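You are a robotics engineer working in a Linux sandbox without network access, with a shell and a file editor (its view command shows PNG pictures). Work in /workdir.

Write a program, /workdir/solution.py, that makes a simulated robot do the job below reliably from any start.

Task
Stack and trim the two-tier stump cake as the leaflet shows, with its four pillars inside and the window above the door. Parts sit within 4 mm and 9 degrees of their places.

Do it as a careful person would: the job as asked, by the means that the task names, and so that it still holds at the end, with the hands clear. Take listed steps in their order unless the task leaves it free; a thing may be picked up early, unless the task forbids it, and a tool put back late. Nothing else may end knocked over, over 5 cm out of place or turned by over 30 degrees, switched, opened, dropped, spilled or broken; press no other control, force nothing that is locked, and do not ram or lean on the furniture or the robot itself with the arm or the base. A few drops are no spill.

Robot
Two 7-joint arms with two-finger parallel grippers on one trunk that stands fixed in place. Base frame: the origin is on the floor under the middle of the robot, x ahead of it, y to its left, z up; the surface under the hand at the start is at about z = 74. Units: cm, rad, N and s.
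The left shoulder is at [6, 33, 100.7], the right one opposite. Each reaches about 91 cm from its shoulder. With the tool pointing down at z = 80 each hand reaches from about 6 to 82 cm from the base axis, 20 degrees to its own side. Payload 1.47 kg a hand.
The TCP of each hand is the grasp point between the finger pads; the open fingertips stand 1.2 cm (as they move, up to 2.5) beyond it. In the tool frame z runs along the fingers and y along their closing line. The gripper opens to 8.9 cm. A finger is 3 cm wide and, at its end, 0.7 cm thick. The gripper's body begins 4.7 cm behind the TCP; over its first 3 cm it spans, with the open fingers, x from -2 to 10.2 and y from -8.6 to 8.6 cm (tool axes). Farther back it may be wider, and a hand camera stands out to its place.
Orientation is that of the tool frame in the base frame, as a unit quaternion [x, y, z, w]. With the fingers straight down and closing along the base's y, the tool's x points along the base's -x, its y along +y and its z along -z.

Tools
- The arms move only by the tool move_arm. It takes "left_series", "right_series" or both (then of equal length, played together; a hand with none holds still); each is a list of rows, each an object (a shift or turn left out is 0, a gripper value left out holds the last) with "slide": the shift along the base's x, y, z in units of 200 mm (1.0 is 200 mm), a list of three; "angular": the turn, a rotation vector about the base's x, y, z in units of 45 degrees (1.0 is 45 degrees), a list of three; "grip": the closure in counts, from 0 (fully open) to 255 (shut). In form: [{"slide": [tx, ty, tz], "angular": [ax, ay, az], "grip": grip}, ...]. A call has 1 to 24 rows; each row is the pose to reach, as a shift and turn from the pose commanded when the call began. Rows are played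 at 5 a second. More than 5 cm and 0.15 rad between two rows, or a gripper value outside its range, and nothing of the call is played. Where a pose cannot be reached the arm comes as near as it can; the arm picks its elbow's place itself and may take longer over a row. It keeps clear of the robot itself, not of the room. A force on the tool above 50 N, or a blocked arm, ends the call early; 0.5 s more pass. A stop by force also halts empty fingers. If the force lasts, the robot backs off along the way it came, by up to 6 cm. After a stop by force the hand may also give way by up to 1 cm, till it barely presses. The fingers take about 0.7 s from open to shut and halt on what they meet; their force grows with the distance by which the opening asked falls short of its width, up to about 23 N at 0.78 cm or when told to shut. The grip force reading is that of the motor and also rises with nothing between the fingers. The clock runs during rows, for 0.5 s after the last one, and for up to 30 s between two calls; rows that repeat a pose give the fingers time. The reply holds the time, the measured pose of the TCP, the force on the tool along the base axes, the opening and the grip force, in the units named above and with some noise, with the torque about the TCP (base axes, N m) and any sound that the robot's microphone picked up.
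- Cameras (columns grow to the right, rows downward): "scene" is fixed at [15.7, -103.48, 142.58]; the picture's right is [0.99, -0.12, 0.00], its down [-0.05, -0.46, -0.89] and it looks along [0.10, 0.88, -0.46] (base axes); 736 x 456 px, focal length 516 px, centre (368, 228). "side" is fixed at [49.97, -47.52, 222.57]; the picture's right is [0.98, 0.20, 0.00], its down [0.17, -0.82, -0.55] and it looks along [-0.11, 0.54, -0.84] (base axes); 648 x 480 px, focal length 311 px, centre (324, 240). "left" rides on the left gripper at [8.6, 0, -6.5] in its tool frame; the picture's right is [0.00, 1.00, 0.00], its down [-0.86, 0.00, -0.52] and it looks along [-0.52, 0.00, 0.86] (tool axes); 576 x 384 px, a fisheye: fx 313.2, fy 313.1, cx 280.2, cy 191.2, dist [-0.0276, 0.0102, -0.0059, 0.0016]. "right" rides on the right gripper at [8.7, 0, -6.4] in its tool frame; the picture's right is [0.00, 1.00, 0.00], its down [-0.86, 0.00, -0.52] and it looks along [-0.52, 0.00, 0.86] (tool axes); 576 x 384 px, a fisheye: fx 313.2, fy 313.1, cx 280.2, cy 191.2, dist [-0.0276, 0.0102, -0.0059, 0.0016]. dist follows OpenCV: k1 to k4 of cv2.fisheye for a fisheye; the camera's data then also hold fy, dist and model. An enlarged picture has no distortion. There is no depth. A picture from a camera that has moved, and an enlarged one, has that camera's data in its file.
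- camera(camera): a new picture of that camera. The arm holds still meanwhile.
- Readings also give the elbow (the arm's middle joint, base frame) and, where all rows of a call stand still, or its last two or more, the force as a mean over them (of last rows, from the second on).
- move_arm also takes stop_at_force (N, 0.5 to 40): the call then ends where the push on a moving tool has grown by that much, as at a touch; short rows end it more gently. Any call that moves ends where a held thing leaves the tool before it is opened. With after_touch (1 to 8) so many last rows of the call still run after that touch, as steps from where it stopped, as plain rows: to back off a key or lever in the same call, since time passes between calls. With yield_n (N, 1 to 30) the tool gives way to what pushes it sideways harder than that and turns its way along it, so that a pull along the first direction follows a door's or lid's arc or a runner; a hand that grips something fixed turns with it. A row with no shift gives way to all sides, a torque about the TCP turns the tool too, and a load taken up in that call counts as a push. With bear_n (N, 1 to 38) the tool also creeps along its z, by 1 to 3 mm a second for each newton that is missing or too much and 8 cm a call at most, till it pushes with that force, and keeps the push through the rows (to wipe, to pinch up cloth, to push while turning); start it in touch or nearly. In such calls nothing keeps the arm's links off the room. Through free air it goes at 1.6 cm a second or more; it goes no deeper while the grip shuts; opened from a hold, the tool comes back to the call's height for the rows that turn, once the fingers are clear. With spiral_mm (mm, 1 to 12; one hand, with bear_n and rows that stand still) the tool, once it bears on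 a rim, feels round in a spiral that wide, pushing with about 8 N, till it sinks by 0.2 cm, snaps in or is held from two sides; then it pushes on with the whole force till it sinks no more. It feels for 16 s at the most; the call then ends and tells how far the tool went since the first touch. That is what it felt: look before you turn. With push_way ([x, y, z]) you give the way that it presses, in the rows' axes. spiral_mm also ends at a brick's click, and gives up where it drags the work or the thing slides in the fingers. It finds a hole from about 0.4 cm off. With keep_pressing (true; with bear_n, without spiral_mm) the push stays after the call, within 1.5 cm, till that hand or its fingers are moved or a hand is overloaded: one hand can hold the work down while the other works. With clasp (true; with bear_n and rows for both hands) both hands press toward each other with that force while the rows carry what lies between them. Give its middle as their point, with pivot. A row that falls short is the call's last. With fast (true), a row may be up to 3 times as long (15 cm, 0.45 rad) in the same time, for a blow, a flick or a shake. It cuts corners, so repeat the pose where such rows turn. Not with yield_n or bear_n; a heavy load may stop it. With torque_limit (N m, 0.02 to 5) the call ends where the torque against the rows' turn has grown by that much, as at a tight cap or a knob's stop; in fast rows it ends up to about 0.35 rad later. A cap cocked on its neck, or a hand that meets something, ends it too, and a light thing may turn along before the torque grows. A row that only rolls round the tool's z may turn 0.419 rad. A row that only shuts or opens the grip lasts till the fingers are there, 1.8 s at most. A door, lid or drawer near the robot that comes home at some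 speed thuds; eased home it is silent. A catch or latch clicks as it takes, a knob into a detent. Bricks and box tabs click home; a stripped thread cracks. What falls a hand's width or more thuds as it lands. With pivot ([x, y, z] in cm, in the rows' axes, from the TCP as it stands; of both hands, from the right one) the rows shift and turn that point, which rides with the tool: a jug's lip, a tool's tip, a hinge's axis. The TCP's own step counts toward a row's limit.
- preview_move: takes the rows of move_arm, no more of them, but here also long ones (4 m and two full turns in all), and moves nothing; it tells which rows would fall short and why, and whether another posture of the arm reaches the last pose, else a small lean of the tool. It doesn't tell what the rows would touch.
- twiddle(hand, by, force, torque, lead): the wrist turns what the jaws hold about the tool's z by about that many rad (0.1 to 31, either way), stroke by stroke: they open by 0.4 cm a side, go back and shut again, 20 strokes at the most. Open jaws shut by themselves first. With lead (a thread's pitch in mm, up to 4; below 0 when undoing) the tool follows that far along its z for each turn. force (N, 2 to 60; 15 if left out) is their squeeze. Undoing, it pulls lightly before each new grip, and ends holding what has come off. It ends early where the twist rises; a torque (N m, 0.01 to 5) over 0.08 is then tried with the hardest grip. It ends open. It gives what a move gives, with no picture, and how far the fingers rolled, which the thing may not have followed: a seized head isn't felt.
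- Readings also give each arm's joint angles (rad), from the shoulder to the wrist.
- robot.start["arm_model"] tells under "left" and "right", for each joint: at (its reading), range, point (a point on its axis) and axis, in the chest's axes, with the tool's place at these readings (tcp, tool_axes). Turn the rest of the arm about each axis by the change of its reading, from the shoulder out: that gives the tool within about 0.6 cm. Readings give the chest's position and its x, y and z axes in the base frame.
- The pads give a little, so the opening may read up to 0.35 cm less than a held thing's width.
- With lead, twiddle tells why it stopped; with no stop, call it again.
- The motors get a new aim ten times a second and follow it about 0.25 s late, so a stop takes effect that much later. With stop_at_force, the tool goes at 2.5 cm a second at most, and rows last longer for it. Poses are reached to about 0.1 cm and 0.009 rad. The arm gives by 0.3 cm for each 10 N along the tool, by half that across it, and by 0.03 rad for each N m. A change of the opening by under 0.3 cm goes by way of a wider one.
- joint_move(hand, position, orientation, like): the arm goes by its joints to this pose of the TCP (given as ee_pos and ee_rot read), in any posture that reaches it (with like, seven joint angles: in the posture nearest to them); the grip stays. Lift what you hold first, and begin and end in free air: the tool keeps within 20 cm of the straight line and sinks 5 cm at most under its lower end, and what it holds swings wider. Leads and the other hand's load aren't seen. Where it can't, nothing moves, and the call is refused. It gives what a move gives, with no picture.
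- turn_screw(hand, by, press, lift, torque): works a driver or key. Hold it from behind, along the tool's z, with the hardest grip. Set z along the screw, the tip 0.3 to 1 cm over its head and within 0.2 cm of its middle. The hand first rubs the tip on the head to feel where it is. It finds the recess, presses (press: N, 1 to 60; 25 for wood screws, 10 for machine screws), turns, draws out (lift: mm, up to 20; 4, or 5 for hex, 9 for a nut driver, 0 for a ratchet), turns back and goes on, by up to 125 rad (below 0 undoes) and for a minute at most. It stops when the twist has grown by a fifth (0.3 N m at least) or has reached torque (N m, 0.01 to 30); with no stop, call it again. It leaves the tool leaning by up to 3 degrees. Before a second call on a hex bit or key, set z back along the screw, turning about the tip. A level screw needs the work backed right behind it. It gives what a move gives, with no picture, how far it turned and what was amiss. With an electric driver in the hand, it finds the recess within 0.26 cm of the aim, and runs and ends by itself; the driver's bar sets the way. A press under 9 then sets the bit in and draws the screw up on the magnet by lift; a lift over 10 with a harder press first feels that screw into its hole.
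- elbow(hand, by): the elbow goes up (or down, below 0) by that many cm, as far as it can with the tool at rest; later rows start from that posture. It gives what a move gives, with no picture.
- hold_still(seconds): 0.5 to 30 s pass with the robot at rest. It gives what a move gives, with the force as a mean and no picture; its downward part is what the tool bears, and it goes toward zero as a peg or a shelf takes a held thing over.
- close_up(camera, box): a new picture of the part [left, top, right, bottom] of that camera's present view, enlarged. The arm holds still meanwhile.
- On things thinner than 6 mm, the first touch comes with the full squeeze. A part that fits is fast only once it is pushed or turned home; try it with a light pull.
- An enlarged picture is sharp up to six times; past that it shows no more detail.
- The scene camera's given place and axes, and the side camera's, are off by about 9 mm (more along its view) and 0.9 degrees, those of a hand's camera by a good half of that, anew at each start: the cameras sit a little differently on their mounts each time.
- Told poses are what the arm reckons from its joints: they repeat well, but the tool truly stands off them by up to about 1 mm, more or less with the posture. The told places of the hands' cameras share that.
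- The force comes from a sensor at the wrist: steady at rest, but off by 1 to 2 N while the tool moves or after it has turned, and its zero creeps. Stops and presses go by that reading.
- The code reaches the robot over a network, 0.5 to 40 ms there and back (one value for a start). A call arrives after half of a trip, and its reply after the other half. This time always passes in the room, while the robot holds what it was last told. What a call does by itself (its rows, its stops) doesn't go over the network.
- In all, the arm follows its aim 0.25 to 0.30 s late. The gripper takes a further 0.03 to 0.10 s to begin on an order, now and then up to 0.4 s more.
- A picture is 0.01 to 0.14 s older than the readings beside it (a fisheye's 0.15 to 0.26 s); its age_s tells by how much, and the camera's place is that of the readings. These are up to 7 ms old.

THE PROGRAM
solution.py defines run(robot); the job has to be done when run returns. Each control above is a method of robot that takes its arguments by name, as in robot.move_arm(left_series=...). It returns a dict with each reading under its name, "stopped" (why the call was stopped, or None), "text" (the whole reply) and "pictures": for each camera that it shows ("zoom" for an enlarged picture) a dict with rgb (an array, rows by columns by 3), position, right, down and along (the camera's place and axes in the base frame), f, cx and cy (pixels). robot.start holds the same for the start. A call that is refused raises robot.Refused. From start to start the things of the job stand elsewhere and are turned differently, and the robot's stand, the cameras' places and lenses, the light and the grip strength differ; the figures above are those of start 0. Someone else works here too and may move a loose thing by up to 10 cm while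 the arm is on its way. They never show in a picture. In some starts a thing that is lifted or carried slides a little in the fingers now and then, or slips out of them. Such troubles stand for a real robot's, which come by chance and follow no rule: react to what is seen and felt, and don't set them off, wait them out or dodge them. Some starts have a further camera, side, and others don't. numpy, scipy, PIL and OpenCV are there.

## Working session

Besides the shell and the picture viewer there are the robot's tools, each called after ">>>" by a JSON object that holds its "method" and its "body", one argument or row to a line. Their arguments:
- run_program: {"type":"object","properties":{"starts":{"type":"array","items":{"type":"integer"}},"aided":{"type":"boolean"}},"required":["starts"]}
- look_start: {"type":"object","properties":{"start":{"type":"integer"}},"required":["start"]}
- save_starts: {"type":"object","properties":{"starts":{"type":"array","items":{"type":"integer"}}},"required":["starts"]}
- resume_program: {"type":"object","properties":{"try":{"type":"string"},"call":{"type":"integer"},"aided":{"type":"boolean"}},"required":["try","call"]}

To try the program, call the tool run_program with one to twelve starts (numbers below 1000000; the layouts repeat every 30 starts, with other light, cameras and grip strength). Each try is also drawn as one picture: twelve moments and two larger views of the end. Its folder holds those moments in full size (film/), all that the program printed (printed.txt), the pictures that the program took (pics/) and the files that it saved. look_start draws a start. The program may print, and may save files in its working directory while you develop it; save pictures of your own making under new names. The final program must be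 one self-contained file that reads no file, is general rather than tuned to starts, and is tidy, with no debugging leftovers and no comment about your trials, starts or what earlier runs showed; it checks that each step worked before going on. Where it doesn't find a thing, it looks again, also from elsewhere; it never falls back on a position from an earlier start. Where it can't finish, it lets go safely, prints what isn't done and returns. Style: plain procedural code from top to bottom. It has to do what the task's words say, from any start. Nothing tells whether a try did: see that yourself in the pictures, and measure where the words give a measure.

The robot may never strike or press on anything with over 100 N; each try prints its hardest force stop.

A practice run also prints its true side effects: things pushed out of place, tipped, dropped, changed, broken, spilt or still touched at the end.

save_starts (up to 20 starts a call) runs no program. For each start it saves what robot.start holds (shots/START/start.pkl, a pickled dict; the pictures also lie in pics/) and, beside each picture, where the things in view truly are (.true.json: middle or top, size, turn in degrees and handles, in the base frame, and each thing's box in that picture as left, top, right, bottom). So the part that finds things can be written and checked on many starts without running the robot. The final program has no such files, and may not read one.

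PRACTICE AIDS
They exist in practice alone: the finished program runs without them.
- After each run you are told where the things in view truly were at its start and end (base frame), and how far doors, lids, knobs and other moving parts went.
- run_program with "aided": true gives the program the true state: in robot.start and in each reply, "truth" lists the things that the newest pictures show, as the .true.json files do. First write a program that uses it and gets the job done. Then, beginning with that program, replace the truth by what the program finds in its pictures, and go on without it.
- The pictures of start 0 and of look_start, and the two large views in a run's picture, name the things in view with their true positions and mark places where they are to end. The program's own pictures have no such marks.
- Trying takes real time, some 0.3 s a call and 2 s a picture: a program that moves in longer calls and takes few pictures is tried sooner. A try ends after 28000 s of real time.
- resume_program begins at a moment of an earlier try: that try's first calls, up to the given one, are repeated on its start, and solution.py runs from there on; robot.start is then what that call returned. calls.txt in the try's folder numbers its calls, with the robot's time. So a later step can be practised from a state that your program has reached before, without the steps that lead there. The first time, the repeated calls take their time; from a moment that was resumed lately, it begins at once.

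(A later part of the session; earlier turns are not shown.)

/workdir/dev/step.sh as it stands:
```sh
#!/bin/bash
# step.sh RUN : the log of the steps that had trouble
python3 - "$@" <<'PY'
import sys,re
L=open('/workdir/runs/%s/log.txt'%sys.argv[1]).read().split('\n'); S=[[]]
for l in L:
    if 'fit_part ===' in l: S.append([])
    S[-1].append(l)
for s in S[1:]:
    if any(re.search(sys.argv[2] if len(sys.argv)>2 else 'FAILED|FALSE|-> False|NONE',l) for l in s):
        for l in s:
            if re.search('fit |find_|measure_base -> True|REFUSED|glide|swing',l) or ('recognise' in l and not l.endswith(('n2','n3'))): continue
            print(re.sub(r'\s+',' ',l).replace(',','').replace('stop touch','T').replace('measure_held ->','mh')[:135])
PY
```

```bash
cd /workdir; cat dev/src/e_task.py | sed -n 1,420p
```

```text
# ---------------------------------------------------------------- choosing grips

# For each part: the way it goes in (its own axes), how deep, and the sideways offsets tried if it won't.
ROUND_TRIES = [(0, 0), (0.2, 0), (-0.2, 0), (0, 0.2), (0, -0.2), (0.4, 0), (-0.4, 0)]
SLOT_TRIES = ([(up, 0) for up in (0, 0.1, -0.1, 0.2, -0.2)] + list(itertools.product((0, 0.13, -0.13), (0.22, -0.22)))
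              + [(up, 0) for up in (0.3, -0.3, 0.42)])
WAYS = {
    "pillar": ((0, 0, -1), 9.0, ROUND_TRIES),
    "tier": ((0, 0, -1), 1.0, ROUND_TRIES),
    "door": ((0, 1, 0), 2.8, SLOT_TRIES),
    "fungus": ((0, 1, 0), 2.8, SLOT_TRIES),
    "toadstool": ((0, 0, -1), 2.13, ROUND_TRIES),
    "candle": ((0, 0, -1), 2.0, ROUND_TRIES),
}
TABBED = ("door", "fungus")
HOVER = 7.0
# The fingers are told to shut only so much beyond a part's width: cake crushes.
SQUEEZE = {"pillar": 0.75, "tier": 0.81, "door": 0.9, "fungus": 0.8, "toadstool": 0.72, "candle": 0.65}
SOFT = 0.96  # Cake and marzipan then give to about this share of their width.


def grips_of(kind):
    """The ways to hold a part, as tool poses in its frame. Grips of a family differ only by a spin."""
    grips = []

    def add(tips, width, cost, spins=(0,), slack=1.2, lead=0.0, carry_only=False):
        family, pressed = len(grips), width if kind in RACK_PLACES else SOFT * width
        grips.extend(dict(tool=turn(z=spin) @ tips @ shift(z=-fingertip(pressed)), width=width, pressed=pressed,
                          opening=min(FULL_OPEN, width + slack), shut=width - min(SQUEEZE[kind], 0.55 + 0.11 * width),
                          cost=cost, lead=lead, family=family, carry_only=carry_only) for spin in spins)

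    around = range(0, 360, 15)
    if kind in ("pillar", "candle"):
        radius, top = (0.9, 9.15) if kind == "pillar" else (0.45, 6.6)
        for pitch in (0, 12, -12):
            add(shift(z=top - 1.6) @ aim(0, pitch), 2 * radius, abs(pitch) / 8, around)
        for pitch in (45, 60):
            bite = (radius - 0.12) / (math.sin(math.radians(pitch)) + math.cos(math.radians(pitch)))
            add(shift(z=top - 1.2) @ aim(0, pitch) @ shift(1.55 - bite, 0, bite), 2 * radius, 5 + pitch / 30, around, 1.0)
        for share, pitch in itertools.product((0.5, 0.15, 0.85), (90, -90)):
            add(shift(z=share * top) @ aim(0, pitch) @ shift(z=radius - 0.12), 2 * radius, 1 + 3 * abs(share - 0.5),
                (0, 180), 0.8, carry_only=True)
    elif kind == "tier":
        for heading in (60, 90, 120, 210, 240, 270, 300, 330):  # Across flats of its twelve sides, and off the window.
            add(shift(z=2.8) @ aim(heading) @ shift(0.7), 8.69, 0, lead=3.2)
    elif kind == "toadstool":
        for pitch, slack in itertools.product((38, 50, 28, 62, 73), (1.2, 0.7)):
            add(shift(z=2.67) @ aim(0, pitch) @ shift(0.4, 0, 0.75), 3.2, abs(pitch - 42) / 15 + 1.2 - slack, around, slack)
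        for pitch, side in itertools.product((55, 73, 90, 105, 120, 135), (1, -1)):
            if pitch <= 90:
                add(shift(z=0.4) @ aim(0, side * pitch) @ shift(z=0.3), 1.7, 1.5, around, 0.8, carry_only=True)
            add(shift(z=2.67) @ aim(0, side * pitch) @ shift(-0.7 * side * (pitch > 100), 0, 0.6), 3.2, 1, around,
                carry_only=True)
    elif kind == "fungus":
        sides = (shift(z=-0.42), turn(y=180) @ shift(z=-0.55))
        for lift, slack in itertools.product((0, 0.2, 0.4), (1.2, 0.7)):
            extra = 4 * lift + 1.2 - slack
            for pitch, y, cost in ((4, -1.7, 0), (0, -1.7, 0.2), (11, -1.55, 0.8), (-8, -1.9, 0.8)):
                z = -0.42 + lift + 1.55 * math.sin(math.radians(abs(pitch)))
                add(shift(0, y, z) @ aim(90, pitch), 4.76, cost + extra, slack=slack)
            for side, heading, pitch in itertools.product(sides, (90, 270, 60, 120, 240, 300), (0, 20, -20)):
                add(side @ shift(0, -1.27, lift) @ aim(heading, pitch) @ shift(-0.9 * np.sign(pitch), 0, -abs(pitch) / 85),
                    4.76 if heading % 90 == 0 else 4.5, 0.5 + extra + abs(pitch) / 20, slack=slack, carry_only=True)
        for side, heading in itertools.product(sides, (90, 270)):
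            add(side @ shift(0, 1.8, 0.07) @ aim(heading), 1.58, 1.5, slack=1.0, carry_only=True)
        for on_edge, heading in itertools.product(RESTING["fungus"][1:], (90, 270)):
            add(shift(0, -1.27, 0.16) @ inv(on_edge) @ aim(heading), 1.43, 1.5, carry_only=True)
        for pitch in (55, 62):
            add(shift(0, -0.9, 0.72) @ turn(y=180) @ aim(270, -pitch) @ shift(1.55), 4.76, 1, carry_only=True)
    else:
        for pitch, slack in itertools.product((15, 10, 22, 30), (1.4, 0.8)):
            corner = shift(0, -0.08, -1.8 + 2.7 * math.tan(math.radians(pitch)))
            add(corner @ aim(90, pitch) @ shift(1.55), 3.58, abs(pitch - 15) / 10 + 1.4 - slack, slack=slack)
        for heading, pitch in itertools.product((90, 270), range(-100, 101, 20)):
            add(shift(0, -0.46, 0.2) @ aim(heading, pitch) @ shift(z=0.9), 3.58, 1, slack=1.4, carry_only=True)
        for heading, pitch in itertools.product((0, 180), (0, 45, -45, 60, -60, 90, -90)):
            add(shift(0, -0.46, 0.69) @ aim(heading, pitch) @ shift(z=-0.3 - abs(pitch) / 150), 1.0, 1.5, carry_only=True)
    for side, pitch in itertools.product((1, -1), (45, 60, 90, 110)) if kind in TABBED else ():
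        add(shift(0, 1.25, -0.35) @ aim(90 * side, -pitch * side), 1.58, 1.5, slack=1.0, carry_only=True)
    return grips


def stop_short(thing, part_pose, tool):
    """How far short of its place a part must be let go, so that the fingers stay off the cake."""
    if thing["kind"] != "pillar":
        return 0.0
    points = apply(tool, hand_skin(1.8))
    points = points[norm(points[:, :2] - things_of("cake")[0]["pose"][:2, 3], axis=1) < 10.5]
    return max(0.0, part_pose[2, 3] + 9.35 - points[:, 2].min(initial=np.inf))


def split_at(bodies, height):
    """The solids that reach no higher than about a height, and the others."""
    low = [apply(pose, piece["corners"])[:, 2].max() < height + 0.3 for pose, piece in bodies]
    return list(itertools.compress(bodies, low)), list(itertools.compress(bodies, np.logical_not(low)))


def grip_costs(thing, pose, grips, hands, placing):
    """For each hand, how awkward each grip is with the part at a pose; infinite if it can't be made."""
    way, depth, _ = WAYS[thing["kind"]]
    way = pose[:3, :3] @ way
    unsure = [other for other in state["things"] if other["kind"] == "board" or other["rough"]]
    below, firm = split_at(obstacles(thing, *unsure), state["table"] if placing else corners_of(thing["shape"], pose)[:, 2].min())
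    soft = [body for other in unsure if other is not thing and other["pose"] is not None
            for body in placed(other["shape"], other["pose"])]
    costs, ends = np.full(len(grips), np.inf), []
    for k, grip in enumerate(grips):
        tool = pose @ grip["tool"]
        if placing:
            tool = shift(*-way * stop_short(thing, pose, tool)) @ tool
        stations = [tool @ shift(grip["lead"], 0, -back) for back in (0, HOVER / 2, HOVER)]
        stations += [shift(*-way * (depth + 1.5)) @ pose @ grip["tool"] if placing else shift(z=6) @ tool]
        ends += [tool, stations[2], stations[3]]
        lean = 180 - tilt_of(tool)
        if lean > 75 or (placing and grip["carry_only"]):
            continue
        opened = hand_skin(grip["opening"])
        points = np.vstack([apply(tool, hand_skin(grip["pressed"])), apply(tool, opened)])
        floor_gap = clearance(points, below, enough=0.03)
        if floor_gap < -0.12:
            continue
        points = np.vstack([points] + [apply(station, opened) for station in stations])
        gap = clearance(points, firm, enough=1.2)
        if gap > 0.1:
            soft_gap = clearance(points, soft, enough=0.5)
            costs[k] = (2 * (1.2 - gap) + 4 * (0.5 - max(soft_gap, 0)) + 6 * (soft_gap < 0) + 15 * (0.03 - floor_gap) + lean / 45
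                        + (0 if placing else grip["cost"] + 2 * thing["misses"].count(grip["family"])))
    result, good = {hand: costs + thing["misses"].count(hand) for hand in hands}, np.flatnonzero(costs < np.inf)
    for hand in hands if len(good) else ():
        joints, awkward = postures(hand, [ends[3 * k + n] for k in good for n in range(3)])
        for k, three, cost in zip(good, joints.reshape(-1, 3, 7), awkward.reshape(-1, 3).max(1)):
            smooth = abs(three - three[0]).max() < 0.7
            result[hand][k] += cost if cost < np.inf and smooth and arm_clearance(hand, three, firm + below) > 0.7 else np.inf
    return result


def best_pair(grips, first, second):
    """The cheapest (cost, hand, grip, other grip) of one family that serves at two poses."""
    best = (np.inf, None, None, None)
    families = np.array([grip["family"] for grip in grips])
    for hand, family in itertools.product(first, np.unique(families)):
        members = np.flatnonzero(families == family)
        i, j = (members[costs[hand][members].argmin()] for costs in (first, second))
        cost = first[hand][i] + second[hand][j] + 0.4 * (hand != state["busy"])
        if cost < best[0]:
            best = (cost, hand, grips[i], grips[j])
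    return best


def free_spots(thing, rest):
    """Poses for a part, tilted like rest, on free bits of the table: near it, and in easy reach of either hand."""
    bodies, grid = split_at(obstacles(thing), state["table"])[1], table_grid()[::10, ::10].reshape(-1, 3)
    spots = [(room, spot) for spot in grid + (0, 0, state["table"] + 0.5) if spot[0] > grid[0, 0] + 8 and abs(spot[1]) < 50
             and (room := clearance(spot[None], bodies, enough=9)) > 5.5]
    corners, chosen = corners_of(thing["shape"], rest), []
    rest = shift(*-corners.mean(0)[:2], -0.5 - corners[:, 2].min()) @ rest
    for wish in (thing["pose"][:2, 3], (45, 0), (45, 30), (45, -30)):
        if spots:
            chosen.append(max(spots, key=lambda entry: entry[0] - 0.2 * norm(entry[1][:2] - wish))[1])
            spots = [entry for entry in spots if norm(entry[1] - chosen[-1]) > 8]
    return [shift(*spot) @ turn(z=yaw) @ rest for spot in chosen for yaw in range(0, 360, 45)]


def rests_of(thing):
    """The tilts in which a loose part may be set down on its way, and whether it then tips over by itself."""
    if thing["kind"] == "tier" or thing["base"]:
        return []
    if thing["kind"] == "fungus" and tilt_of(thing["pose"]) > 110:
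        return [(turn(x=-74), True), (turn(y=180), False)]
    if thing["kind"] == "fungus" and tilt_of(thing["pose"]) > 60:
        return [(turn(*np.cross(thing["pose"][:3, 2], (0, 0, 40))) @ thing["pose"], True)]
    return [(RESTING[thing["kind"]][0], False), (thing["pose"], False)]


def plan_for(thing, goal):
    """The hand and grip to take a part with, where to take it, and whether that is its place.

    A part that lies awkwardly is first laid down elsewhere, turned so that it can be gripped well.
    """
    grips = grips_of(thing["kind"])
    taking, placing = grip_costs(thing, thing["pose"], grips, HANDS, False), grip_costs(thing, goal, grips, HANDS, True)
    if thing["kind"] == "pillar" and tilt_of(thing["pose"]) > 45:
        flipped = thing["pose"] @ shift(z=9.15) @ turn(y=180)
        by_other_end = grip_costs(thing, flipped, grips, HANDS, False)
        if best_pair(grips, by_other_end, placing)[0] < best_pair(grips, taking, placing)[0]:
            thing["pose"], taking = flipped, by_other_end
    stops = [(goal, placing, 0)]
    best = best_pair(grips, taking, placing) + (goal, True)
    for rest, tipping in rests_of(thing):
        for spot in free_spots(thing, rest) if best[0] > 12 + 5 * thing["moves"] or not stops[1:] else ():
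            if best[0] > 7 + 5 * thing["moves"]:
                resting = grip_costs(thing, spot, grips, HANDS, False)
                onward = 5 if tipping else min(best_pair(grips, resting, costs)[0] + more for _, costs, more in stops)
                stops.append((spot, resting, onward + 3))
                cost, hand, grip, other = best_pair(grips, taking, resting)
                cost += onward - 2 + 5 * thing["moves"]
                if cost < best[0]:
                    best = (cost, hand, grip, other, spot, False)
    cost, hand, grip, other, target, final = best
    if cost == np.inf:
        return None
    return dict(hand=hand, grip=grip, final=final, cost=cost, target=target @ other["tool"] @ inv(grip["tool"]))


# ---------------------------------------------------------------- taking and placing

def neighbours(thing):
    """What may hide a thing in a picture."""
    loads = [body for other in state["things"] if other["held"] and other is not thing
             for body in placed(other["shape"], tool_of(other["held"][0]) @ other["held"][1])]
    return loads + obstacles(thing, *things_of("room", "board"))


def upright_axes(thing, pose):
    """The base's axes at the middle of a part."""
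    return shift(*apply(pose, thing["shape"][0]["middle"]))


def measure_anew(thing):
    """Measures the small tier, a pillar or a candle from two sides. False if it isn't there."""
    pics, pose = [], thing["pose"]
    for _ in range(2):
        pic = view(HANDS, corners_of(thing["shape"], pose), pics, skip=[thing])
        if not pic:
            return False
        pics.append(pic)
    if thing["kind"] == "tier":
        x, y, z = apply(pose, (0, 0, TIER_HEIGHT))
        pose, _ = find_tier("tier", pics, grid_of((x - 5, x + 5), (y - 5, y + 5)), z + np.arange(-1.5, 1.6, 0.75))
    pose, support = fit(pics, thing["shape"], pose, (1, 1, 1, 8, 8, 8), neighbours(thing), reach=1.0)
    twins = [body for other in things_of(thing["kind"]) if other is not thing and not other["rough"] and other["pose"] is not None
             for body in placed(other["shape"], other["pose"])]
    if support < 0.55 or clearance(apply(pose, [thing["shape"][0]["middle"]]), twins) < 0:
        return False
    thing["pose"] = level_spin(thing["kind"], pose)
    return True


def locate(thing):
    """Makes sure of a part's pose, looking for it anew if need be. False if it can't be found."""
    kind = thing["kind"]
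    for again in range(4):
        if again:
            take_stock()
        if thing["base"] and thing["base"]["pose"][2, 3] > 0:
            return True
        while not thing["base"] and thing["pose"] is not None:
            if inspect(thing) if kind in AREAS else measure_anew(thing):
                thing["rough"], thing["lost"] = False, None
                return True
            thing["pose"] = state["places"][kind].pop(0) if state["places"].get(kind) else None
    return False


def holds(hand, grip):
    return state["readings"][hand + "_grip_force"] > 4 and abs(opening_of(hand) - grip["pressed"]) < 0.6


def let_go(hand, thing, grip):
    """Opens the fingers a little and draws the hand back."""
    tool = tool_of(hand)
    if thing["held"]:
        thing["pose"], thing["held"] = tool @ thing["held"][1], None
    set_opening(hand, grip["opening"])
    if grip["lead"]:
        slide(hand, tool @ shift(grip["lead"]), step=0.7)
    slide(hand, tool @ shift(grip["lead"], 0, -HOVER), step=1.5, settle=2)


def straddle(hand, grip):
    """Slides the fingers sideways over a part that barely fits between them, once a light pinch has centred it."""
    start = tool_of(hand)
    slide(hand, start @ shift(-0.8), step=0.2, settle=1)
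    set_opening(hand, grip["width"] - 0.75)
    set_opening(hand, grip["opening"])
    slide(hand, tool_of(hand) @ shift(0.6 - grip["lead"]), step=0.15, guard=5)
    return (inv(start) @ tool_of(hand))[0, 3] < 0.7 - grip["lead"]


def grasp(thing, hand, grip):
    """Measures a part once more from just above and grips it."""
    state["busy"] = hand
    if not travel(hand, thing["pose"] @ grip["tool"] @ shift(grip["lead"], 0, -HOVER)):
        return False
    set_opening(hand, grip["opening"])
    pic = zoom(hand, corners_of(thing["shape"], thing["pose"], 1.0))
    sigma = (0.4, 0.4, 0.02, 1.5, 1.5, 0.1) if thing["base"] else (0.3, 0.3, 0.03, 0.5, 0.5, 2)
    starts = [(x, y, 0, 0, 0, 0) for x, y in ((0.8, 0), (-0.8, 0), (0, 0.8), (0, -0.8))]
    pose, support = best_fit([pic], thing["shape"], thing["pose"], sigma, neighbours(thing),
                             upright_axes(thing, thing["pose"]), starts)
    if support < 0.55:
        return False
    thing["pose"], before = pose, pose @ grip["tool"] @ shift(grip["lead"])
    free = slide(hand, before @ shift(z=-4.5), step=1.5) and slide(hand, before @ shift(z=-0.8), step=0.4, guard=4)
    if free and not slide(hand, before, step=0.1, guard=3):
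        free = (inv(before) @ tool_of(hand))[2, 3] > -0.3
        slide(hand, tool_of(hand) @ shift(z=-0.1))
    if free and grip["lead"]:
        free = straddle(hand, grip)
        pose = pose @ shift(*(inv(pose) @ tool_of(hand) - grip["tool"])[:2, 3]) if free else pose
    if free:
        set_opening(hand, grip["shut"])
        lacking = (16 if thing["kind"] == "tier" else 12) - state["readings"][hand + "_grip_force"]
        if lacking > 2:
            set_opening(hand, grip["shut"] - min(0.32, lacking / 30))
    if not free or not holds(hand, grip):
        let_go(hand, thing, grip)
        return False
    thing["held"], thing["from"], thing["base"] = (hand, inv(tool_of(hand)) @ pose), (pose, thing["base"]), None
    return True


def lift(thing):
    """Lifts a part that has been gripped; one whose tab is in the cake is drawn out first."""
    (hand, _), cake = thing["held"], things_of("cake")[0]
    tip = apply(thing["pose"], [(0, 2.7, 0)])
    if thing["kind"] in TABBED and clearance(tip, placed(cake["shape"][:1], cake["pose"])) < 0.1:
        if not slide(hand, shift(*-3.5 * thing["pose"][:3, 1]) @ tool_of(hand), step=0.4, guard=6):
            return False
    return slide(hand, shift(z=3) @ tool_of(hand), step=0.5, guard=10) and slide(hand, shift(z=3) @ tool_of(hand), step=1.5)


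def measure_held(thing, grip):
    """Measures how a part sits in the fingers, where it may have slid. False if it isn't seen there."""
    hand, held = thing["held"]
    share = 1 if thing["kind"] in RACK_PLACES else np.clip(opening_of(hand) / grip["width"], 0.85, 1)
    shape = [moved(piece, inv(held) @ np.diag([1, share, 1, 1]) @ held) for piece in thing["shape"]]
    tool, others = tool_of(hand), neighbours(thing)
    pic, axes = zoom(hand, corners_of(shape, tool @ held, 0.8)), tool @ shift(z=fingertip(grip["pressed"]) - 0.8)
    pose, support = fit([pic], shape, tool @ held, (0.04, 0.1, 0.04, 0.4, 0.4, 1), others, 0.3, axes)
    slid = norm((inv(axes) @ pose @ inv(tool @ held) @ axes)[[0, 2], 3]) > 0.15
    if slid or support < 0.8:
        starts = [(x, 0, z, 0, pitch, 0)
                  for x, z, pitch in ((0, 0.6, 0), (0, 1.2, 0), (0.6, 0, 0), (-0.6, 0, 0), (0, 0, 10), (0, 0, -10))]
        loose = best_fit([pic], shape, tool @ held, (0.2, 0.1, 0.4, 1, 5, 3), others, axes, starts)
        if loose[1] > support + (0 if slid else 0.08):
            pose, support = loose
    if support > 0.5:
        thing["held"] = hand, inv(tool) @ pose
    return support > 0.5


def measure_base(base, grip, hand, like):
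    """Looks at the holes of the tier that a held part goes onto, and corrects the cake's pose."""
    cake = things_of("cake")[0]
    known = cake["pose"]
    for again in range(3):
        if again:
            pose = find_cake([snap(hand)] if again == 1 else survey(), 0.5)
            move_thing(cake, known if pose is None else pose)
        pic = view([hand], hole_places(base), skip=[base], like=like)
        if not holds(hand, grip):
            break
        if pic:
            pose, support = best_fit([pic], base["shape"], base["pose"], (0.5, 0.5, 0.03, 0.05, 0.05, 1 + again),
                                     neighbours(base), base["pose"], [(0, 0, 0, 0, 0, yaw) for yaw in (4, -4, 8, -8) if again])
            if support > 0.55:
                move_thing(cake, pose @ inv(base["pose"]) @ cake["pose"])
                return True
    move_thing(cake, known)
    return False


def short_by(thing, goal):
    """How far a held part still is from its place, along the way it goes in."""
    hand, held = thing["held"]
    return (goal - tool_of(hand) @ held)[:3, 3] @ goal[:3, :3] @ WAYS[thing["kind"]][0]


def feel_in(thing, grip, goal, depth):
    """Pokes gently around a hole or slot. Each time the held part's tip is in, yields the tool's pose for home."""
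    hand, (way, _, tries) = thing["held"][0], WAYS[thing["kind"]]
    way, level, tries = goal[:3, :3] @ way, thing["kind"] in TABBED, list(tries)
    while tries and holds(hand, grip) and measure_held(thing, grip):
        a, b = tries.pop(0)
        home = goal @ inv(thing["held"][1])
        end = shift(*-way * stop_short(thing, goal, home)) @ home
        if clearance(apply(end, hand_skin(opening_of(hand))), obstacles(*things_of("board"))) < -0.2:
            break
        unsure = np.array([0.0, 0, 1]) if level else np.cross(home[:3, 1], way)
        unsure /= norm(unsure)
        line = shift(*(a * unsure + b * np.cross(way, unsure))) @ home
        if short_by(thing, goal) > depth + 1:
            slide(hand, shift(*-way * (depth + 1.1)) @ line, step=1.0)
        slide(hand, shift(*-way * (depth + 0.45)) @ line, step=0.3, guard=4)
        went = slide(hand, shift(*-way * (depth - 0.6)) @ line, step=0.08, guard=2.5)
        if (went or short_by(thing, goal) < depth - 0.45) and holds(hand, grip):
            yield line
        elif level and not b and short_by(thing, goal) < depth - 0.18:  # The tab is level with the slot, but catches a side.
            tries[:0] = [(a, aside) for aside in (0.11, -0.11, 0.2, -0.2)]
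        back = max(0.5, depth + 0.7 - short_by(thing, goal))
        if not holds(hand, grip) or not slide(hand, shift(*-way * back) @ tool_of(hand), step=0.3, guard=8, settle=2):
            break


def push_home(thing, goal, line):
    """Pushes a part on till it touches home, or as far as the fingers may go, easing it where it binds."""
    hand, way = thing["held"][0], goal[:3, :3] @ WAYS[thing["kind"]][0]
    across = np.cross(line[:3, 1], way) / norm(np.cross(line[:3, 1], way))
    end = stop_short(thing, goal, line) or -0.8
    near, least = max(end, 0) + 0.45, np.inf
    for ease in (0, 0.08, -0.08, 0.16, -0.16):
        eased = shift(*ease * across) @ line
        if ease:
            slide(hand, shift(*-way * (short_by(thing, goal) + 0.2)) @ eased)
        went = short_by(thing, goal) < near + 0.1 or slide(hand, shift(*-way * near) @ eased, step=0.25, guard=4)
        if went and slide(hand, shift(*-way * end) @ eased, step=0.08, guard=3):
            return thing["kind"] == "pillar"
        left = short_by(thing, goal) - max(end, 0)
        if left < 0.2 and (thing["kind"] not in TABBED or left < 0.03 or abs(left - least) < 0.07):  # A tab may only rub.
            return True
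        least = min(least, left)
    return left < (0.5 if thing["kind"] == "tier" else 0.9)


def insert(thing, plan, base):
    """Carries a held part to the cake, measures both, and puts it in. False if it is still out."""
    hand, grip = plan["hand"], plan["grip"]
```

```bash
cd /workdir; cat dev/src/e_task.py | sed -n 420,640p
```

```text
    hand, grip = plan["hand"], plan["grip"]
    way, depth, _ = WAYS[thing["kind"]]
    seat = inv(base["pose"]) @ plan["target"]
    for _ in range(2):
        if not holds(hand, grip) or not measure_base(base, grip, hand, base["pose"] @ seat @ grip["tool"]):
            return False
        goal = base["pose"] @ seat
        out = -goal[:3, :3] @ way
        if travel(hand, shift(*out * (depth + 1.2) + (0, 0, 0.6)) @ goal @ inv(thing["held"][1])):
            if any(push_home(thing, goal, line) for line in feel_in(thing, grip, goal, depth)):
                return True
            if holds(hand, grip):
                slide(hand, shift(*out * (depth + 1.5 - short_by(thing, goal))) @ tool_of(hand), step=0.5, guard=8)
    return False


def set_down(thing, grip, pose, base=None):
    """Lowers a held part till it rests, at a pose or else on a free spot, and lets go."""
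    hand, rack = thing["held"][0], things_of("rack")[0]
    spots = ([pose] if base is None or base is rack else []) + free_spots(thing, pose)
    spot = next((spot for spot in spots
                 if not holds(hand, grip) or travel(hand, shift(z=4) @ spot @ inv(thing["held"][1]))), None)
    if holds(hand, grip):
        line = next(feel_in(thing, grip, pose, RACK_TOP - RACK_FLOOR), None) if spot is pose and base is rack else None
        thing["base"] = None if line is None else rack
        if line is None and spot is not None and base is not rack and measure_held(thing, grip):
            line = spot @ inv(thing["held"][1])
        if line is None or slide(hand, shift(z=0.6) @ line, step=0.4, guard=3):
            slide(hand, shift(z=-30 if line is None else -2) @ tool_of(hand), step=0.2 if line is None else 0.08, guard=2.5)
    let_go(hand, thing, grip)


def best_push(thing, points, bodies, way):
    """The (cost, length) of the push one way after which a part is gripped best and still rests safely."""
    pushes, margin = [(np.inf, 0)], min(clearance(points, bodies), 0.3) - 0.25
    for length in (3, 6, 10, 15):
        move = shift(*way * length)
        end = apply(move, points.mean(0))
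        if (all_clear(between(np.eye(4), move, 1.0), points, bodies, margin) and on_table(end, 7)
                and ground_of(end[None, None] * (1, 1, 0), obstacles(thing))[0, 0, 2] > points[:, 2].min() - 3.5):
            costs = grip_costs(thing, move @ thing["pose"], grips_of(thing["kind"]), HANDS, False)
            awkward = min(15, *(cost.min() for cost in costs.values()))
            pushes.append((awkward + 0.2 * length - 2 * clearance(apply(move, points), bodies), length))
    return min(pushes)


def push_clear(thing):
    """Pushes a part that leaves the fingers no room toward free space, with the shut fingertips. False if it can't."""
    points, fingers = apply(thing["pose"], np.vstack([skin(piece, 1.0) for piece in thing["shape"]])), hand_skin(0)
    bodies, choices, moves = split_at(obstacles(thing), points[:, 2].min())[1], [], []
    for heading in range(0, 360, 15):
        way = turn(z=heading)[:3, 0]
        cost, length = best_push(thing, points, bodies, way)
        for spin, pitch, aside in itertools.product(range(0, 360, 90), (0, 20, -20), (0, 1, -1)) if length else ():
            tool = shift(*points.mean(0)) @ turn(z=heading) @ shift(y=aside) @ aim(spin, pitch) @ shift(z=-fingertip(0))
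            tool = shift(z=points[:, 2].min() + 0.3 - apply(tool, fingers)[:, 2].min()) @ tool
            while clearance(apply(tool, fingers), placed(thing["shape"], thing["pose"]), enough=0.4) < 0.4:
                tool = shift(*way * -0.4) @ tool
            move = way * (length + 0.5)
            if all_clear(between(tool, shift(*move) @ tool) + [shift(z=HOVER / 2) @ tool], fingers, bodies, 0.2):
                choices.append((cost + abs(pitch) / 20 + abs(aside) + spin % 180 / 180, shift(z=HOVER) @ tool))
                moves.append(move)
    hand = go_to_best(HANDS, choices) if choices else None
    if hand:
        above = tool_of(hand)
        move = moves[np.argmin([cost / 100 + norm(pose - above) for cost, pose in choices])]
        set_opening(hand, 0.1)
        if slide(hand, shift(z=-HOVER) @ above, step=0.3, guard=3) or slide(hand, shift(z=0.2) @ tool_of(hand)):
            start = tool_of(hand)
            slide(hand, shift(*move) @ start, step=0.4, guard=4)
            thing["pose"] = shift(*(tool_of(hand) - start)[:3, 3]) @ thing["pose"]
            slide(hand, shift(*move * -0.4 / norm(move)) @ tool_of(hand))
        slide(hand, shift(z=HOVER) @ tool_of(hand), step=1.5)
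    return bool(hand)


def seated(thing, goal, slack):
    """Whether a part is within slack of its place ("home"), short of it ("partly") or elsewhere (None).

    Pushing it home again makes that surer, so the pictures are then given more slack.
    """
    error, middle = inv(goal) @ thing["pose"], thing["shape"][0]["middle"]
    off, slack = apply(error, middle) - middle, slack + 0.04 * max(0, thing["pushes"] - 1)
    turned = norm(turn_of(error)) if thing["kind"] in TABBED + ("tier",) else tilt_of(error)
    if norm(off) < slack and turned < 8 and (thing["kind"] not in TABBED or off[1] > 0.1 - slack):
        return "home"
    return "partly" if norm(np.cross(off, WAYS[thing["kind"]][0])) < 0.6 and norm(off) < 3 and turned < 15 else None


def sits(thing, hand, goal):
    """Checks in one or two pictures how a part that was let go sits at its place."""
    points, axes = corners_of(thing["shape"], goal, 0.8), upright_axes(thing, goal)
    sigma = (0.1, 0.1, 0.3, 0.3, 0.3, 0.1) if thing["kind"] == "pillar" else (0.3, 0.3, 0.15, 4, 4, 4)
    starts = [np.r_[goal[:3, :3] @ WAYS[thing["kind"]][0] * -out, 0, 0, 0] for out in (0.7, 1.4)]
    pics, verdict = [zoom(hand, points)], None
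    while True:
        pose, support = best_fit(pics, thing["shape"], goal, sigma, neighbours(thing), axes, starts)
        if support > 0.45:
            thing["pose"] = pose
            verdict = seated(thing, goal, 0.25 if len(pics) == 1 else 0.32)
        pic = view([hand], points, pics, skip=[thing]) if len(pics) == 1 and verdict != "home" else None
        if not pic:
            return verdict
        pics.append(pic)


def carry(thing, plan, base, seat):
    """Grips a part and takes it where the plan says. True if it is then seen to sit at its seat."""
    hand, grip, spin = plan["hand"], plan["grip"], inv(base["pose"] @ seat) @ plan["target"]
    if not grasp(thing, hand, grip):
        thing["misses"] += [hand, grip["family"]]
        if thing["base"]:
            thing["base"] = thing["base"] if len(thing["misses"]) < 4 else None
            take_stock()
    elif not lift(thing):
        thing["misses"] += [hand, grip["family"]]
        let_go(hand, thing, grip)
        thing["pose"], thing["base"] = thing["from"]
    elif not plan["final"]:
        thing["moves"] += 1
        set_down(thing, grip, plan["target"])
    elif insert(thing, plan, base):
        thing["pushes"] += 1
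        let_go(hand, thing, grip)
        verdict = sits(thing, hand, base["pose"] @ seat @ spin)
        thing["base"] = base if verdict else None
        return verdict == "home"
    elif holds(hand, grip):
        thing["misses"] += [hand, grip["family"]]
        set_down(thing, grip, *thing["from"])
    else:
        thing["lost"], goal = tool_of(hand)[:2, 3], base["pose"] @ seat @ spin
        let_go(hand, thing, grip)
        if norm((thing["pose"] - goal)[:3, 3]) < WAYS[thing["kind"]][1] + 3 and sits(thing, hand, goal) == "home":
            return True
        take_stock()
    return False


def in_the_way(thing):
    """Whether a part has been lost from the fingers, or lies on the cake or its board."""
    cake = things_of("cake")[0]["pose"]
    return thing["lost"] is not None or thing["pose"] is not None and norm((thing["pose"] - cake)[:2, 3]) < 13


def fit_part(kind, base, seat):
    """Puts one part of a kind at its seat on the large or the small tier, trying again as needed."""
    for _ in range(16):
        thing = min((thing for thing in things_of(kind) if not thing["done"]),
                    key=lambda thing: (thing["base"] is not base, len(thing["misses"]) - 8 * in_the_way(thing),
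                                       thing["pose"] is None, -thing["moves"]))
        if not locate(thing):
            return False
        home = seated(thing, base["pose"] @ seat, 0.25) == "home"
        stuck = not thing["base"] and sum(miss in HANDS for miss in thing["misses"]) > 2
        plan = None if home or stuck else plan_for(thing, base["pose"] @ seat)
        if home or plan and carry(thing, plan, base, seat):
            thing["done"], thing["base"], thing["lost"] = True, base, None
            return True
        if not plan:
            thing["misses"] = [None] * (len(thing["misses"]) + 1)
            if kind == "tier" or thing["base"] or not push_clear(thing):
                take_stock()
    return False


def prepare(robot):
    """Finds the cake, calibrates both hand cameras on it and surveys the table."""
    start = robot.start
    state.clear()
    state.update({"robot": robot, "readings": dict(start), "table": 74.0, "things": [], "surveys": 0, "places": {},
                  "busy": None, "arm": {hand: read_arm(start, hand) for hand in HANDS},
                  "bias": {hand: np.zeros(7) for hand in HANDS}, "mount": {hand: np.eye(4) for hand in HANDS}})
    state["first"] = {hand: read_picture(hand, start["pictures"][hand]) for hand in HANDS}
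    state["table tint"] = {hand: table_tint(pic) for hand, pic in state["first"].items()}
    cake = add_thing("cake")
    cake["pose"] = find_cake([state["first"]["right"]], 0.55)
    for move in ((-4, -10, 2), (0, 18, 0), (8, -8, 0)):
        if cake["pose"] is None and slide("right", shift(*move) @ tool_of("right"), settle=2):
            cake["pose"] = find_cake([snap("right")], 0.55)
    if cake["pose"] is None:
        return False
    room = add_thing("room", find_leaflet(list(state["first"].values()), cake))
    if not any(calibrate(cake) for _ in range(3)):
        return False
    state["table"] = room["pose"][2, 3] = cake["pose"][2, 3] - CAKE_HEIGHT
    rack = add_thing("rack", shift(z=-100))
    for kind, places in RACK_PLACES.items():
        for x, y in places:
            add_thing(kind, rack["pose"] @ shift(x, y, RACK_FLOOR), base=rack)
    for kind in ("tier", "ring", "door") + ("fungus",) * 3 + ("toadstool",) * 2:
        add_thing(kind)
    take_stock()
    return True


def run(robot):
    if not prepare(robot):
        print("Nothing is done: the large tier could not be found and measured.")
        return
    cake, tier = things_of("cake")[0], things_of("tier")[0]
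    steps = [("pillar", cake, shift(x, y, -9.0)) for x, y in PILLAR_HOLES]
    steps += [("tier", cake, TIER_SEAT), ("door", cake, DOOR_SLOT)]
    steps += [("fungus", cake, slot) for slot in FUNGUS_SLOTS]
    steps += [("toadstool", cake, shift(x, y)) for x, y in TOADSTOOL_HOLES]
    steps += [("candle", tier, shift(x, y, TIER_HEIGHT - WAYS["candle"][1])) for x, y in CANDLE_HOLES]
    while steps and fit_part(*steps[0]):
        steps.pop(0)
    for hand in HANDS:
        park(hand)
    print("Not done: " + ", ".join(kind for kind, _, _ in steps) if steps else "The cake is stacked and trimmed.")
```

```bash
cd /workdir; bash dev/step.sh 035_start28 | head -120; ls runs/035_start28 | head -50; ls runs/035_start25 | head -40
```

```text
 255 405 fit_part === fungus
 267 424 recognise -> fungus [77.75 -38.34 74.68] h152.1 t3.1 0.80 n2
 267 424 plan_for -> NONE
 267 424 push_clear [77.75 -38.34 74.68] h152.1 t3.1
 275 469 push_clear -> [81.19 -38.29 74.71] h152.1 t3.1
 283 478 recognise -> fungus [39.53 -37.88 74.62] h-0.1 t0.3 0.95 n2
 283 478 plan_for -> right fam240 c4.4 final False w2.6 pick [39.54 -36.09 76.77] h-90.1 t179.7 put [60.82 -47.38 76.69] h-90.0 t180.0
 290 491 grasp -> True open 1.52 gf 18.1 at [39.52 -37.87 74.63] h-0.0 t0.3 ERR [0.12 -0.09 0.08] yaw -0/0 tilt 0/0
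 292 494 set_down [60.82 -49.18 74.55] h0.0 t0.0
 295 499 mh True ERR [0.12 -0.03 0.01] yaw 0/-1 tilt 0/0
 297 503 T 2.5 [60.72 -47.36 76.81] F [-0.5 0.2 0.1]
 304 512 recognise -> fungus [60.85 -49.18 74.62] h-0.6 t0.4 0.96 n2
 304 512 plan_for -> right fam0 c1.7 final True w6.0 pick [60.85 -51.05 76.62] h-90.6 t175.9 put [53.5 -19.54 80.15] h-107.1 t176.0
 312 529 grasp -> True open 4.44 gf 16.7 at [60.87 -49.2 74.63] h-0.4 t0.4 ERR [0.07 -0.13 0.08] yaw -0/-1 tilt 0/0
 320 542 mh True ERR [0.09 -0.25 0.17] yaw -17/-17 tilt 2/2
 322 547 feel_in -> in at [-0.04 -2.14 0.02 0.1 -0.1 -0.1]
 324 551 T 3 [53.29 -20.07 80.06] F [0.3 0.1 0.7]
 326 554 T 3 [53.22 -20.27 80.01] F [-0.9 0.3 3.0]
 328 556 T 3 [53.22 -20.2 80.06] F [-0.4 0.0 0.6]
 330 558 T 3 [53.22 -20.39 79.96] F [-1.2 0.2 3.0]
 333 562 T 3 [53.3 -20.03 80.23] F [0.3 -1.0 -0.4]
 333 562 push_home -> True end [0.03 -0.05 0.2 0.0 -0.2 -0.1]
 336 566 sits -> home [-0.03 0.07 0.01 2.2 0.1 -0.3] ERR [0.12 -0.09 0.1] yaw -17/-17 tilt 2/3
 365 613 fit_part === fungus
 377 630 inspect -> FALSE
 377 630 take_stock 
 399 660 recognise -> upturned [78.65 -37.96 75.13] h-14.2 t169.5 0.29 n2
 399 660 recognise -> upturned [63.08 16.88 77.31] h89.7 t176.4 0.21 n2
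 399 660 recognise -> toadstool [58.19 33.76 74.69] h103.0 t73.7 0.52 n3
 399 660 recognise -> toadstool [55.12 14.53 74.77] h65.2 t72.6 0.56 n3
 412 683 inspect -> FALSE
 426 703 recognise -> upturned [65.33 20.69 75.58] h-119.7 t160.1 0.20 n2
 428 706 inspect -> FALSE
 433 711 inspect -> FALSE
 433 711 take_stock 
 454 736 recognise -> upturned [62.24 13.38 77.32] h11.1 t149.2 0.17 n2
 466 759 recognise -> upturned [63.17 15.35 76.53] h87.1 t156.4 0.29 n2
 469 764 inspect -> FALSE
 474 770 inspect -> FALSE
 482 781 inspect -> FALSE
 482 781 take_stock 
 515 828 inspect -> FALSE
 530 847 inspect -> FALSE
 543 864 recognise -> upturned [65.31 -15.53 72.81] h-34.6 t156.1 0.00 n2
 546 869 inspect -> FALSE
 546 869 locate -> FALSE
 546 869 fit_part -> FAILED

calls.pkl
calls.txt
f0005_hole_views.jpg
f0008_hole_views.jpg
f0011_hole_views.jpg
f0014_hole_views.jpg
f0018_hole_views.jpg
f0021_hole_views.jpg
f0028_hole_views.jpg
f0031_hole_views.jpg
f0034_hole_views.jpg
f0038_hole_views.jpg
f0042_hole_views.jpg
f0045_hole_views.jpg
f0066_find_rack.jpg
f0066_rec0.jpg
f0066_rec1.jpg
f0066_rec2.jpg
f0066_rec3.jpg
f0066_rec4.jpg
f0066_rec5.jpg
f0073_grasp+.jpg
f0083_measure_base+.jpg
f0086_measure_held.jpg
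f0095_sits+.jpg
f0099_grasp+.jpg
f0109_measure_base+.jpg
f0112_measure_held.jpg
f0126_sits+.jpg
f0131_grasp+.jpg
f0141_measure_base+.jpg
f0144_measure_held.jpg
f0153_sits+.jpg
f0157_grasp+.jpg
f0166_measure_base+.jpg
f0169_measure_held.jpg
f0178_sits+.jpg
f0188_measure_anew.jpg
f0192_grasp+.jpg
f0205_measure_base+.jpg
f0207_measure_held+.jpg
f0207_measure_held.jpg
f0215_sits+.jpg
f0225_rec6.jpg
f0229_grasp+.jpg
f0239_measure_base+.jpg
f0243_measure_held.jpg
f0251_sits+.jpg
f0255_sits+.jpg
f0267_rec7.jpg
calls.pkl
calls.txt
f0009_hole_views.jpg
f0013_hole_views.jpg
f0016_hole_views.jpg
f0019_hole_views.jpg
f0023_hole_views.jpg
f0026_hole_views.jpg
f0034_hole_views.jpg
f0038_hole_views.jpg
f0041_hole_views.jpg
f0044_hole_views.jpg
f0047_hole_views.jpg
f0051_hole_views.jpg
f0072_find_rack.jpg
f0072_rec0.jpg
f0072_rec1.jpg
f0072_rec2.jpg
f0072_rec3.jpg
f0072_rec4.jpg
f0072_rec5.jpg
f0079_grasp+.jpg
f0089_measure_base+.jpg
f0091_measure_held.jpg
f0100_sits+.jpg
f0103_grasp+.jpg
f0113_measure_base+.jpg
f0115_measure_held.jpg
f0124_sits+.jpg
f0127_grasp+.jpg
f0137_measure_base+.jpg
f0139_measure_held.jpg
f0144_measure_held.jpg
f0148_measure_held.jpg
f0152_measure_held.jpg
f0160_sits+.jpg
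f0164_grasp+.jpg
f0173_measure_base+.jpg
f0175_measure_held.jpg
f0184_sits+.jpg
```

```bash
cd /workdir; sed -n 1,60p runs/035_start28/log.txt | cut -c1-170 | grep -v "fit " | head -60; echo ......; awk '$1>=255 && $1<=283' runs/035_start28/log.txt | cut -c1-170 | head -60; tail -30 runs/035_start28/printed.txt | cut -c1-220
```

```text
   0     0 find_tier -> cake [57.2, -9.0, 84.2] h-85.0 t0.0 0.75
   0     0 find_leaflet -> [75.7, -10.5, 74.0] h0.0 t0.0
  45    60  cost 40
  45    60 calibrate -> True [56.82, -8.85, 84.2] h-85.2 t0.0 [0.17, -0.52, -1.29, -0.0, -0.4, 0.3] [0.01, 0.02, -0.07, 0.01, 0.02, 0.0, 0.01] [-0.12, -0.04, -0.87, 0.4, 
  45    60 take_stock 
  66    90  find_tier -> cake [56.82, -8.85, 84.2] h-85.2 t0.0 0.76
  66    90  find_tier -> tier [49.0, -54.2, 75.0] h165.0 t0.0 0.66
  66    90  find_ring -> [64.4, -38.0, 74.0] h0.0 t0.0
  66    90  find_rack -> [68.08, 20.12, 74.0] h-88.6 t0.0
  66    90  find_leaflet -> [75.32, -14.85, 74.0] h0.0 t0.0
  66    90  find_boards -> [('[46.5, 16.2, 74.0] h71.6 t0.0', [10.3, 10.3]), ('[47.4, -38.5, 74.0] h0.0 t0.0', [10.2, 24.0])]
  66    90  recognise -> door [46.75, 28.31, 76.6] h81.4 t1.3 0.55 n4
  66    90  recognise -> fungus [43.99, -28.97, 75.46] h-41.6 t3.1 0.26 n4
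  66    90  recognise -> fungus [39.71, -37.8, 74.83] h1.5 t7.9 0.27 n4
  66    90  recognise -> fungus [77.77, -38.34, 74.24] h151.6 t6.3 0.77 n1
  66    90  recognise -> toadstool [58.2, 33.8, 74.67] h102.4 t73.2 0.48 n4
  66    90  recognise -> toadstool [55.11, 14.54, 74.7] h65.5 t72.2 0.51 n4
  66    90 fit_part === pillar
  66    90  plan_for -> left fam0 c3.7 final True w3.0 pick [70.69, 27.98, 84.54] h136.4 t180.0 put [60.84, -6.4, 85.24] h109.8 t180.0
  77   122  grasp -> True open 1.80 gf 28.2 at [70.65, 28.03, 74.5] h-88.6 t0.2 ERR [0.14, 0.03, -0.03] yaw -89/-89 tilt 0/0
  83   131   measure_base -> True ERR [0.04, -0.13, -0.01] yaw -85/-85 tilt 0/0
  86   135   measure_held -> True ERR [0.05, -0.05, -0.0] yaw -115/-116 tilt 0/1
  89   140   feel_in -> in at [0.06, 0.03, 8.44, 0.0, -0.0, -0.2]
  92   148   push_home -> True end [-0.05, 0.01, 1.89, 0.0, -0.1, -0.2]
  95   151  sits -> home [-0.08, 0.0, 0.01, 0.0, -0.1, -0.0] ERR [0.09, -0.1, -0.02] yaw -115/-115 tilt 0/0
  95   151 fit_part === pillar
  95   151  plan_for -> left fam48 c3.9 final True w3.0 pick [70.3, 22.77, 84.49] h1.4 t168.0 put [60.81, -10.24, 85.18] h-40.2 t168.0
 103   165  grasp -> True open 1.80 gf 20.2 at [70.76, 22.79, 74.5] h-88.6 t0.1 ERR [0.16, -0.0, -0.03] yaw -89/-89 tilt 0/0
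 109   174   measure_base -> True ERR [0.06, -0.17, -0.0] yaw -85/-85 tilt 0/0
 112   178   measure_held -> True ERR [0.15, -0.1, 0.07] yaw -130/-130 tilt 1/1
 115   183   feel_in -> in at [0.03, -0.01, 8.48, -0.1, -0.2, 0.1]
 118   190    stop touch 3 [60.82, -10.32, 87.73] F [-0.4, 0.2, 0.1]
 120   192    stop touch 3 [60.86, -10.29, 87.76] F [-0.7, 0.5, -0.1]
 123   196   push_home -> True end [0.03, -0.06, 2.18, -0.0, -0.2, -0.5]
 126   199  sits -> home [0.02, -0.1, 0.17, 0.1, 0.0, 0.0] ERR [0.14, -0.16, 0.14] yaw -130/-131 tilt 0/0
 126   199 fit_part === pillar
 126   199  plan_for -> left fam0 c2.6 final True w3.0 pick [70.95, 17.59, 84.54] h136.4 t180.0 put [56.68, -6.78, 85.24] h109.9 t180.0
 135   214  grasp -> True open 1.80 gf 19.9 at [70.91, 17.6, 74.5] h-88.6 t0.2 ERR [0.19, 0.0, -0.03] yaw -89/-89 tilt 0/0
......
 255   405   fit sits+ [0.08, 0.0, -0.05, -0.7, 0.1, -1.0] sup 0.84
 255   405   fit sits+ [-0.16, 0.01, -0.06, 0.1, -0.5, -0.8] sup 0.59
 255   405   fit sits+ [-0.19, -0.07, -0.16, 0.4, 0.8, 0.4] sup 0.53
 255   405  sits -> home [0.01, 0.08, -0.05, -0.1, -0.7, -1.0] ERR [0.11, -0.12, 0.06] yaw -86/-85 tilt 1/0
 255   405 fit_part === fungus
 267   424    recognise -> fungus [77.75, -38.34, 74.68] h152.1 t3.1 0.80 n2
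 267   424  plan_for -> NONE
 267   424  push_clear [77.75, -38.34, 74.68] h152.1 t3.1
 275   469  push_clear -> [81.19, -38.29, 74.71] h152.1 t3.1
 283   478    recognise -> fungus [39.53, -37.88, 74.62] h-0.1 t0.3 0.95 n2
 283   478  plan_for -> right fam240 c4.4 final False w2.6 pick [39.54, -36.09, 76.77] h-90.1 t179.7 put [60.82, -47.38, 76.69] h-90.0 t180.0
Not done: fungus, toadstool, toadstool, candle, candle, candle
calls 549 sim 873 real 1204 robot 1061 flags 14 ['plan_for -> NONE', 'plan_for -> right fam240 c4.4 final False w2.6 pick [39.54, ', 'inspect -> FALSE', 'inspect -> FALSE']
```

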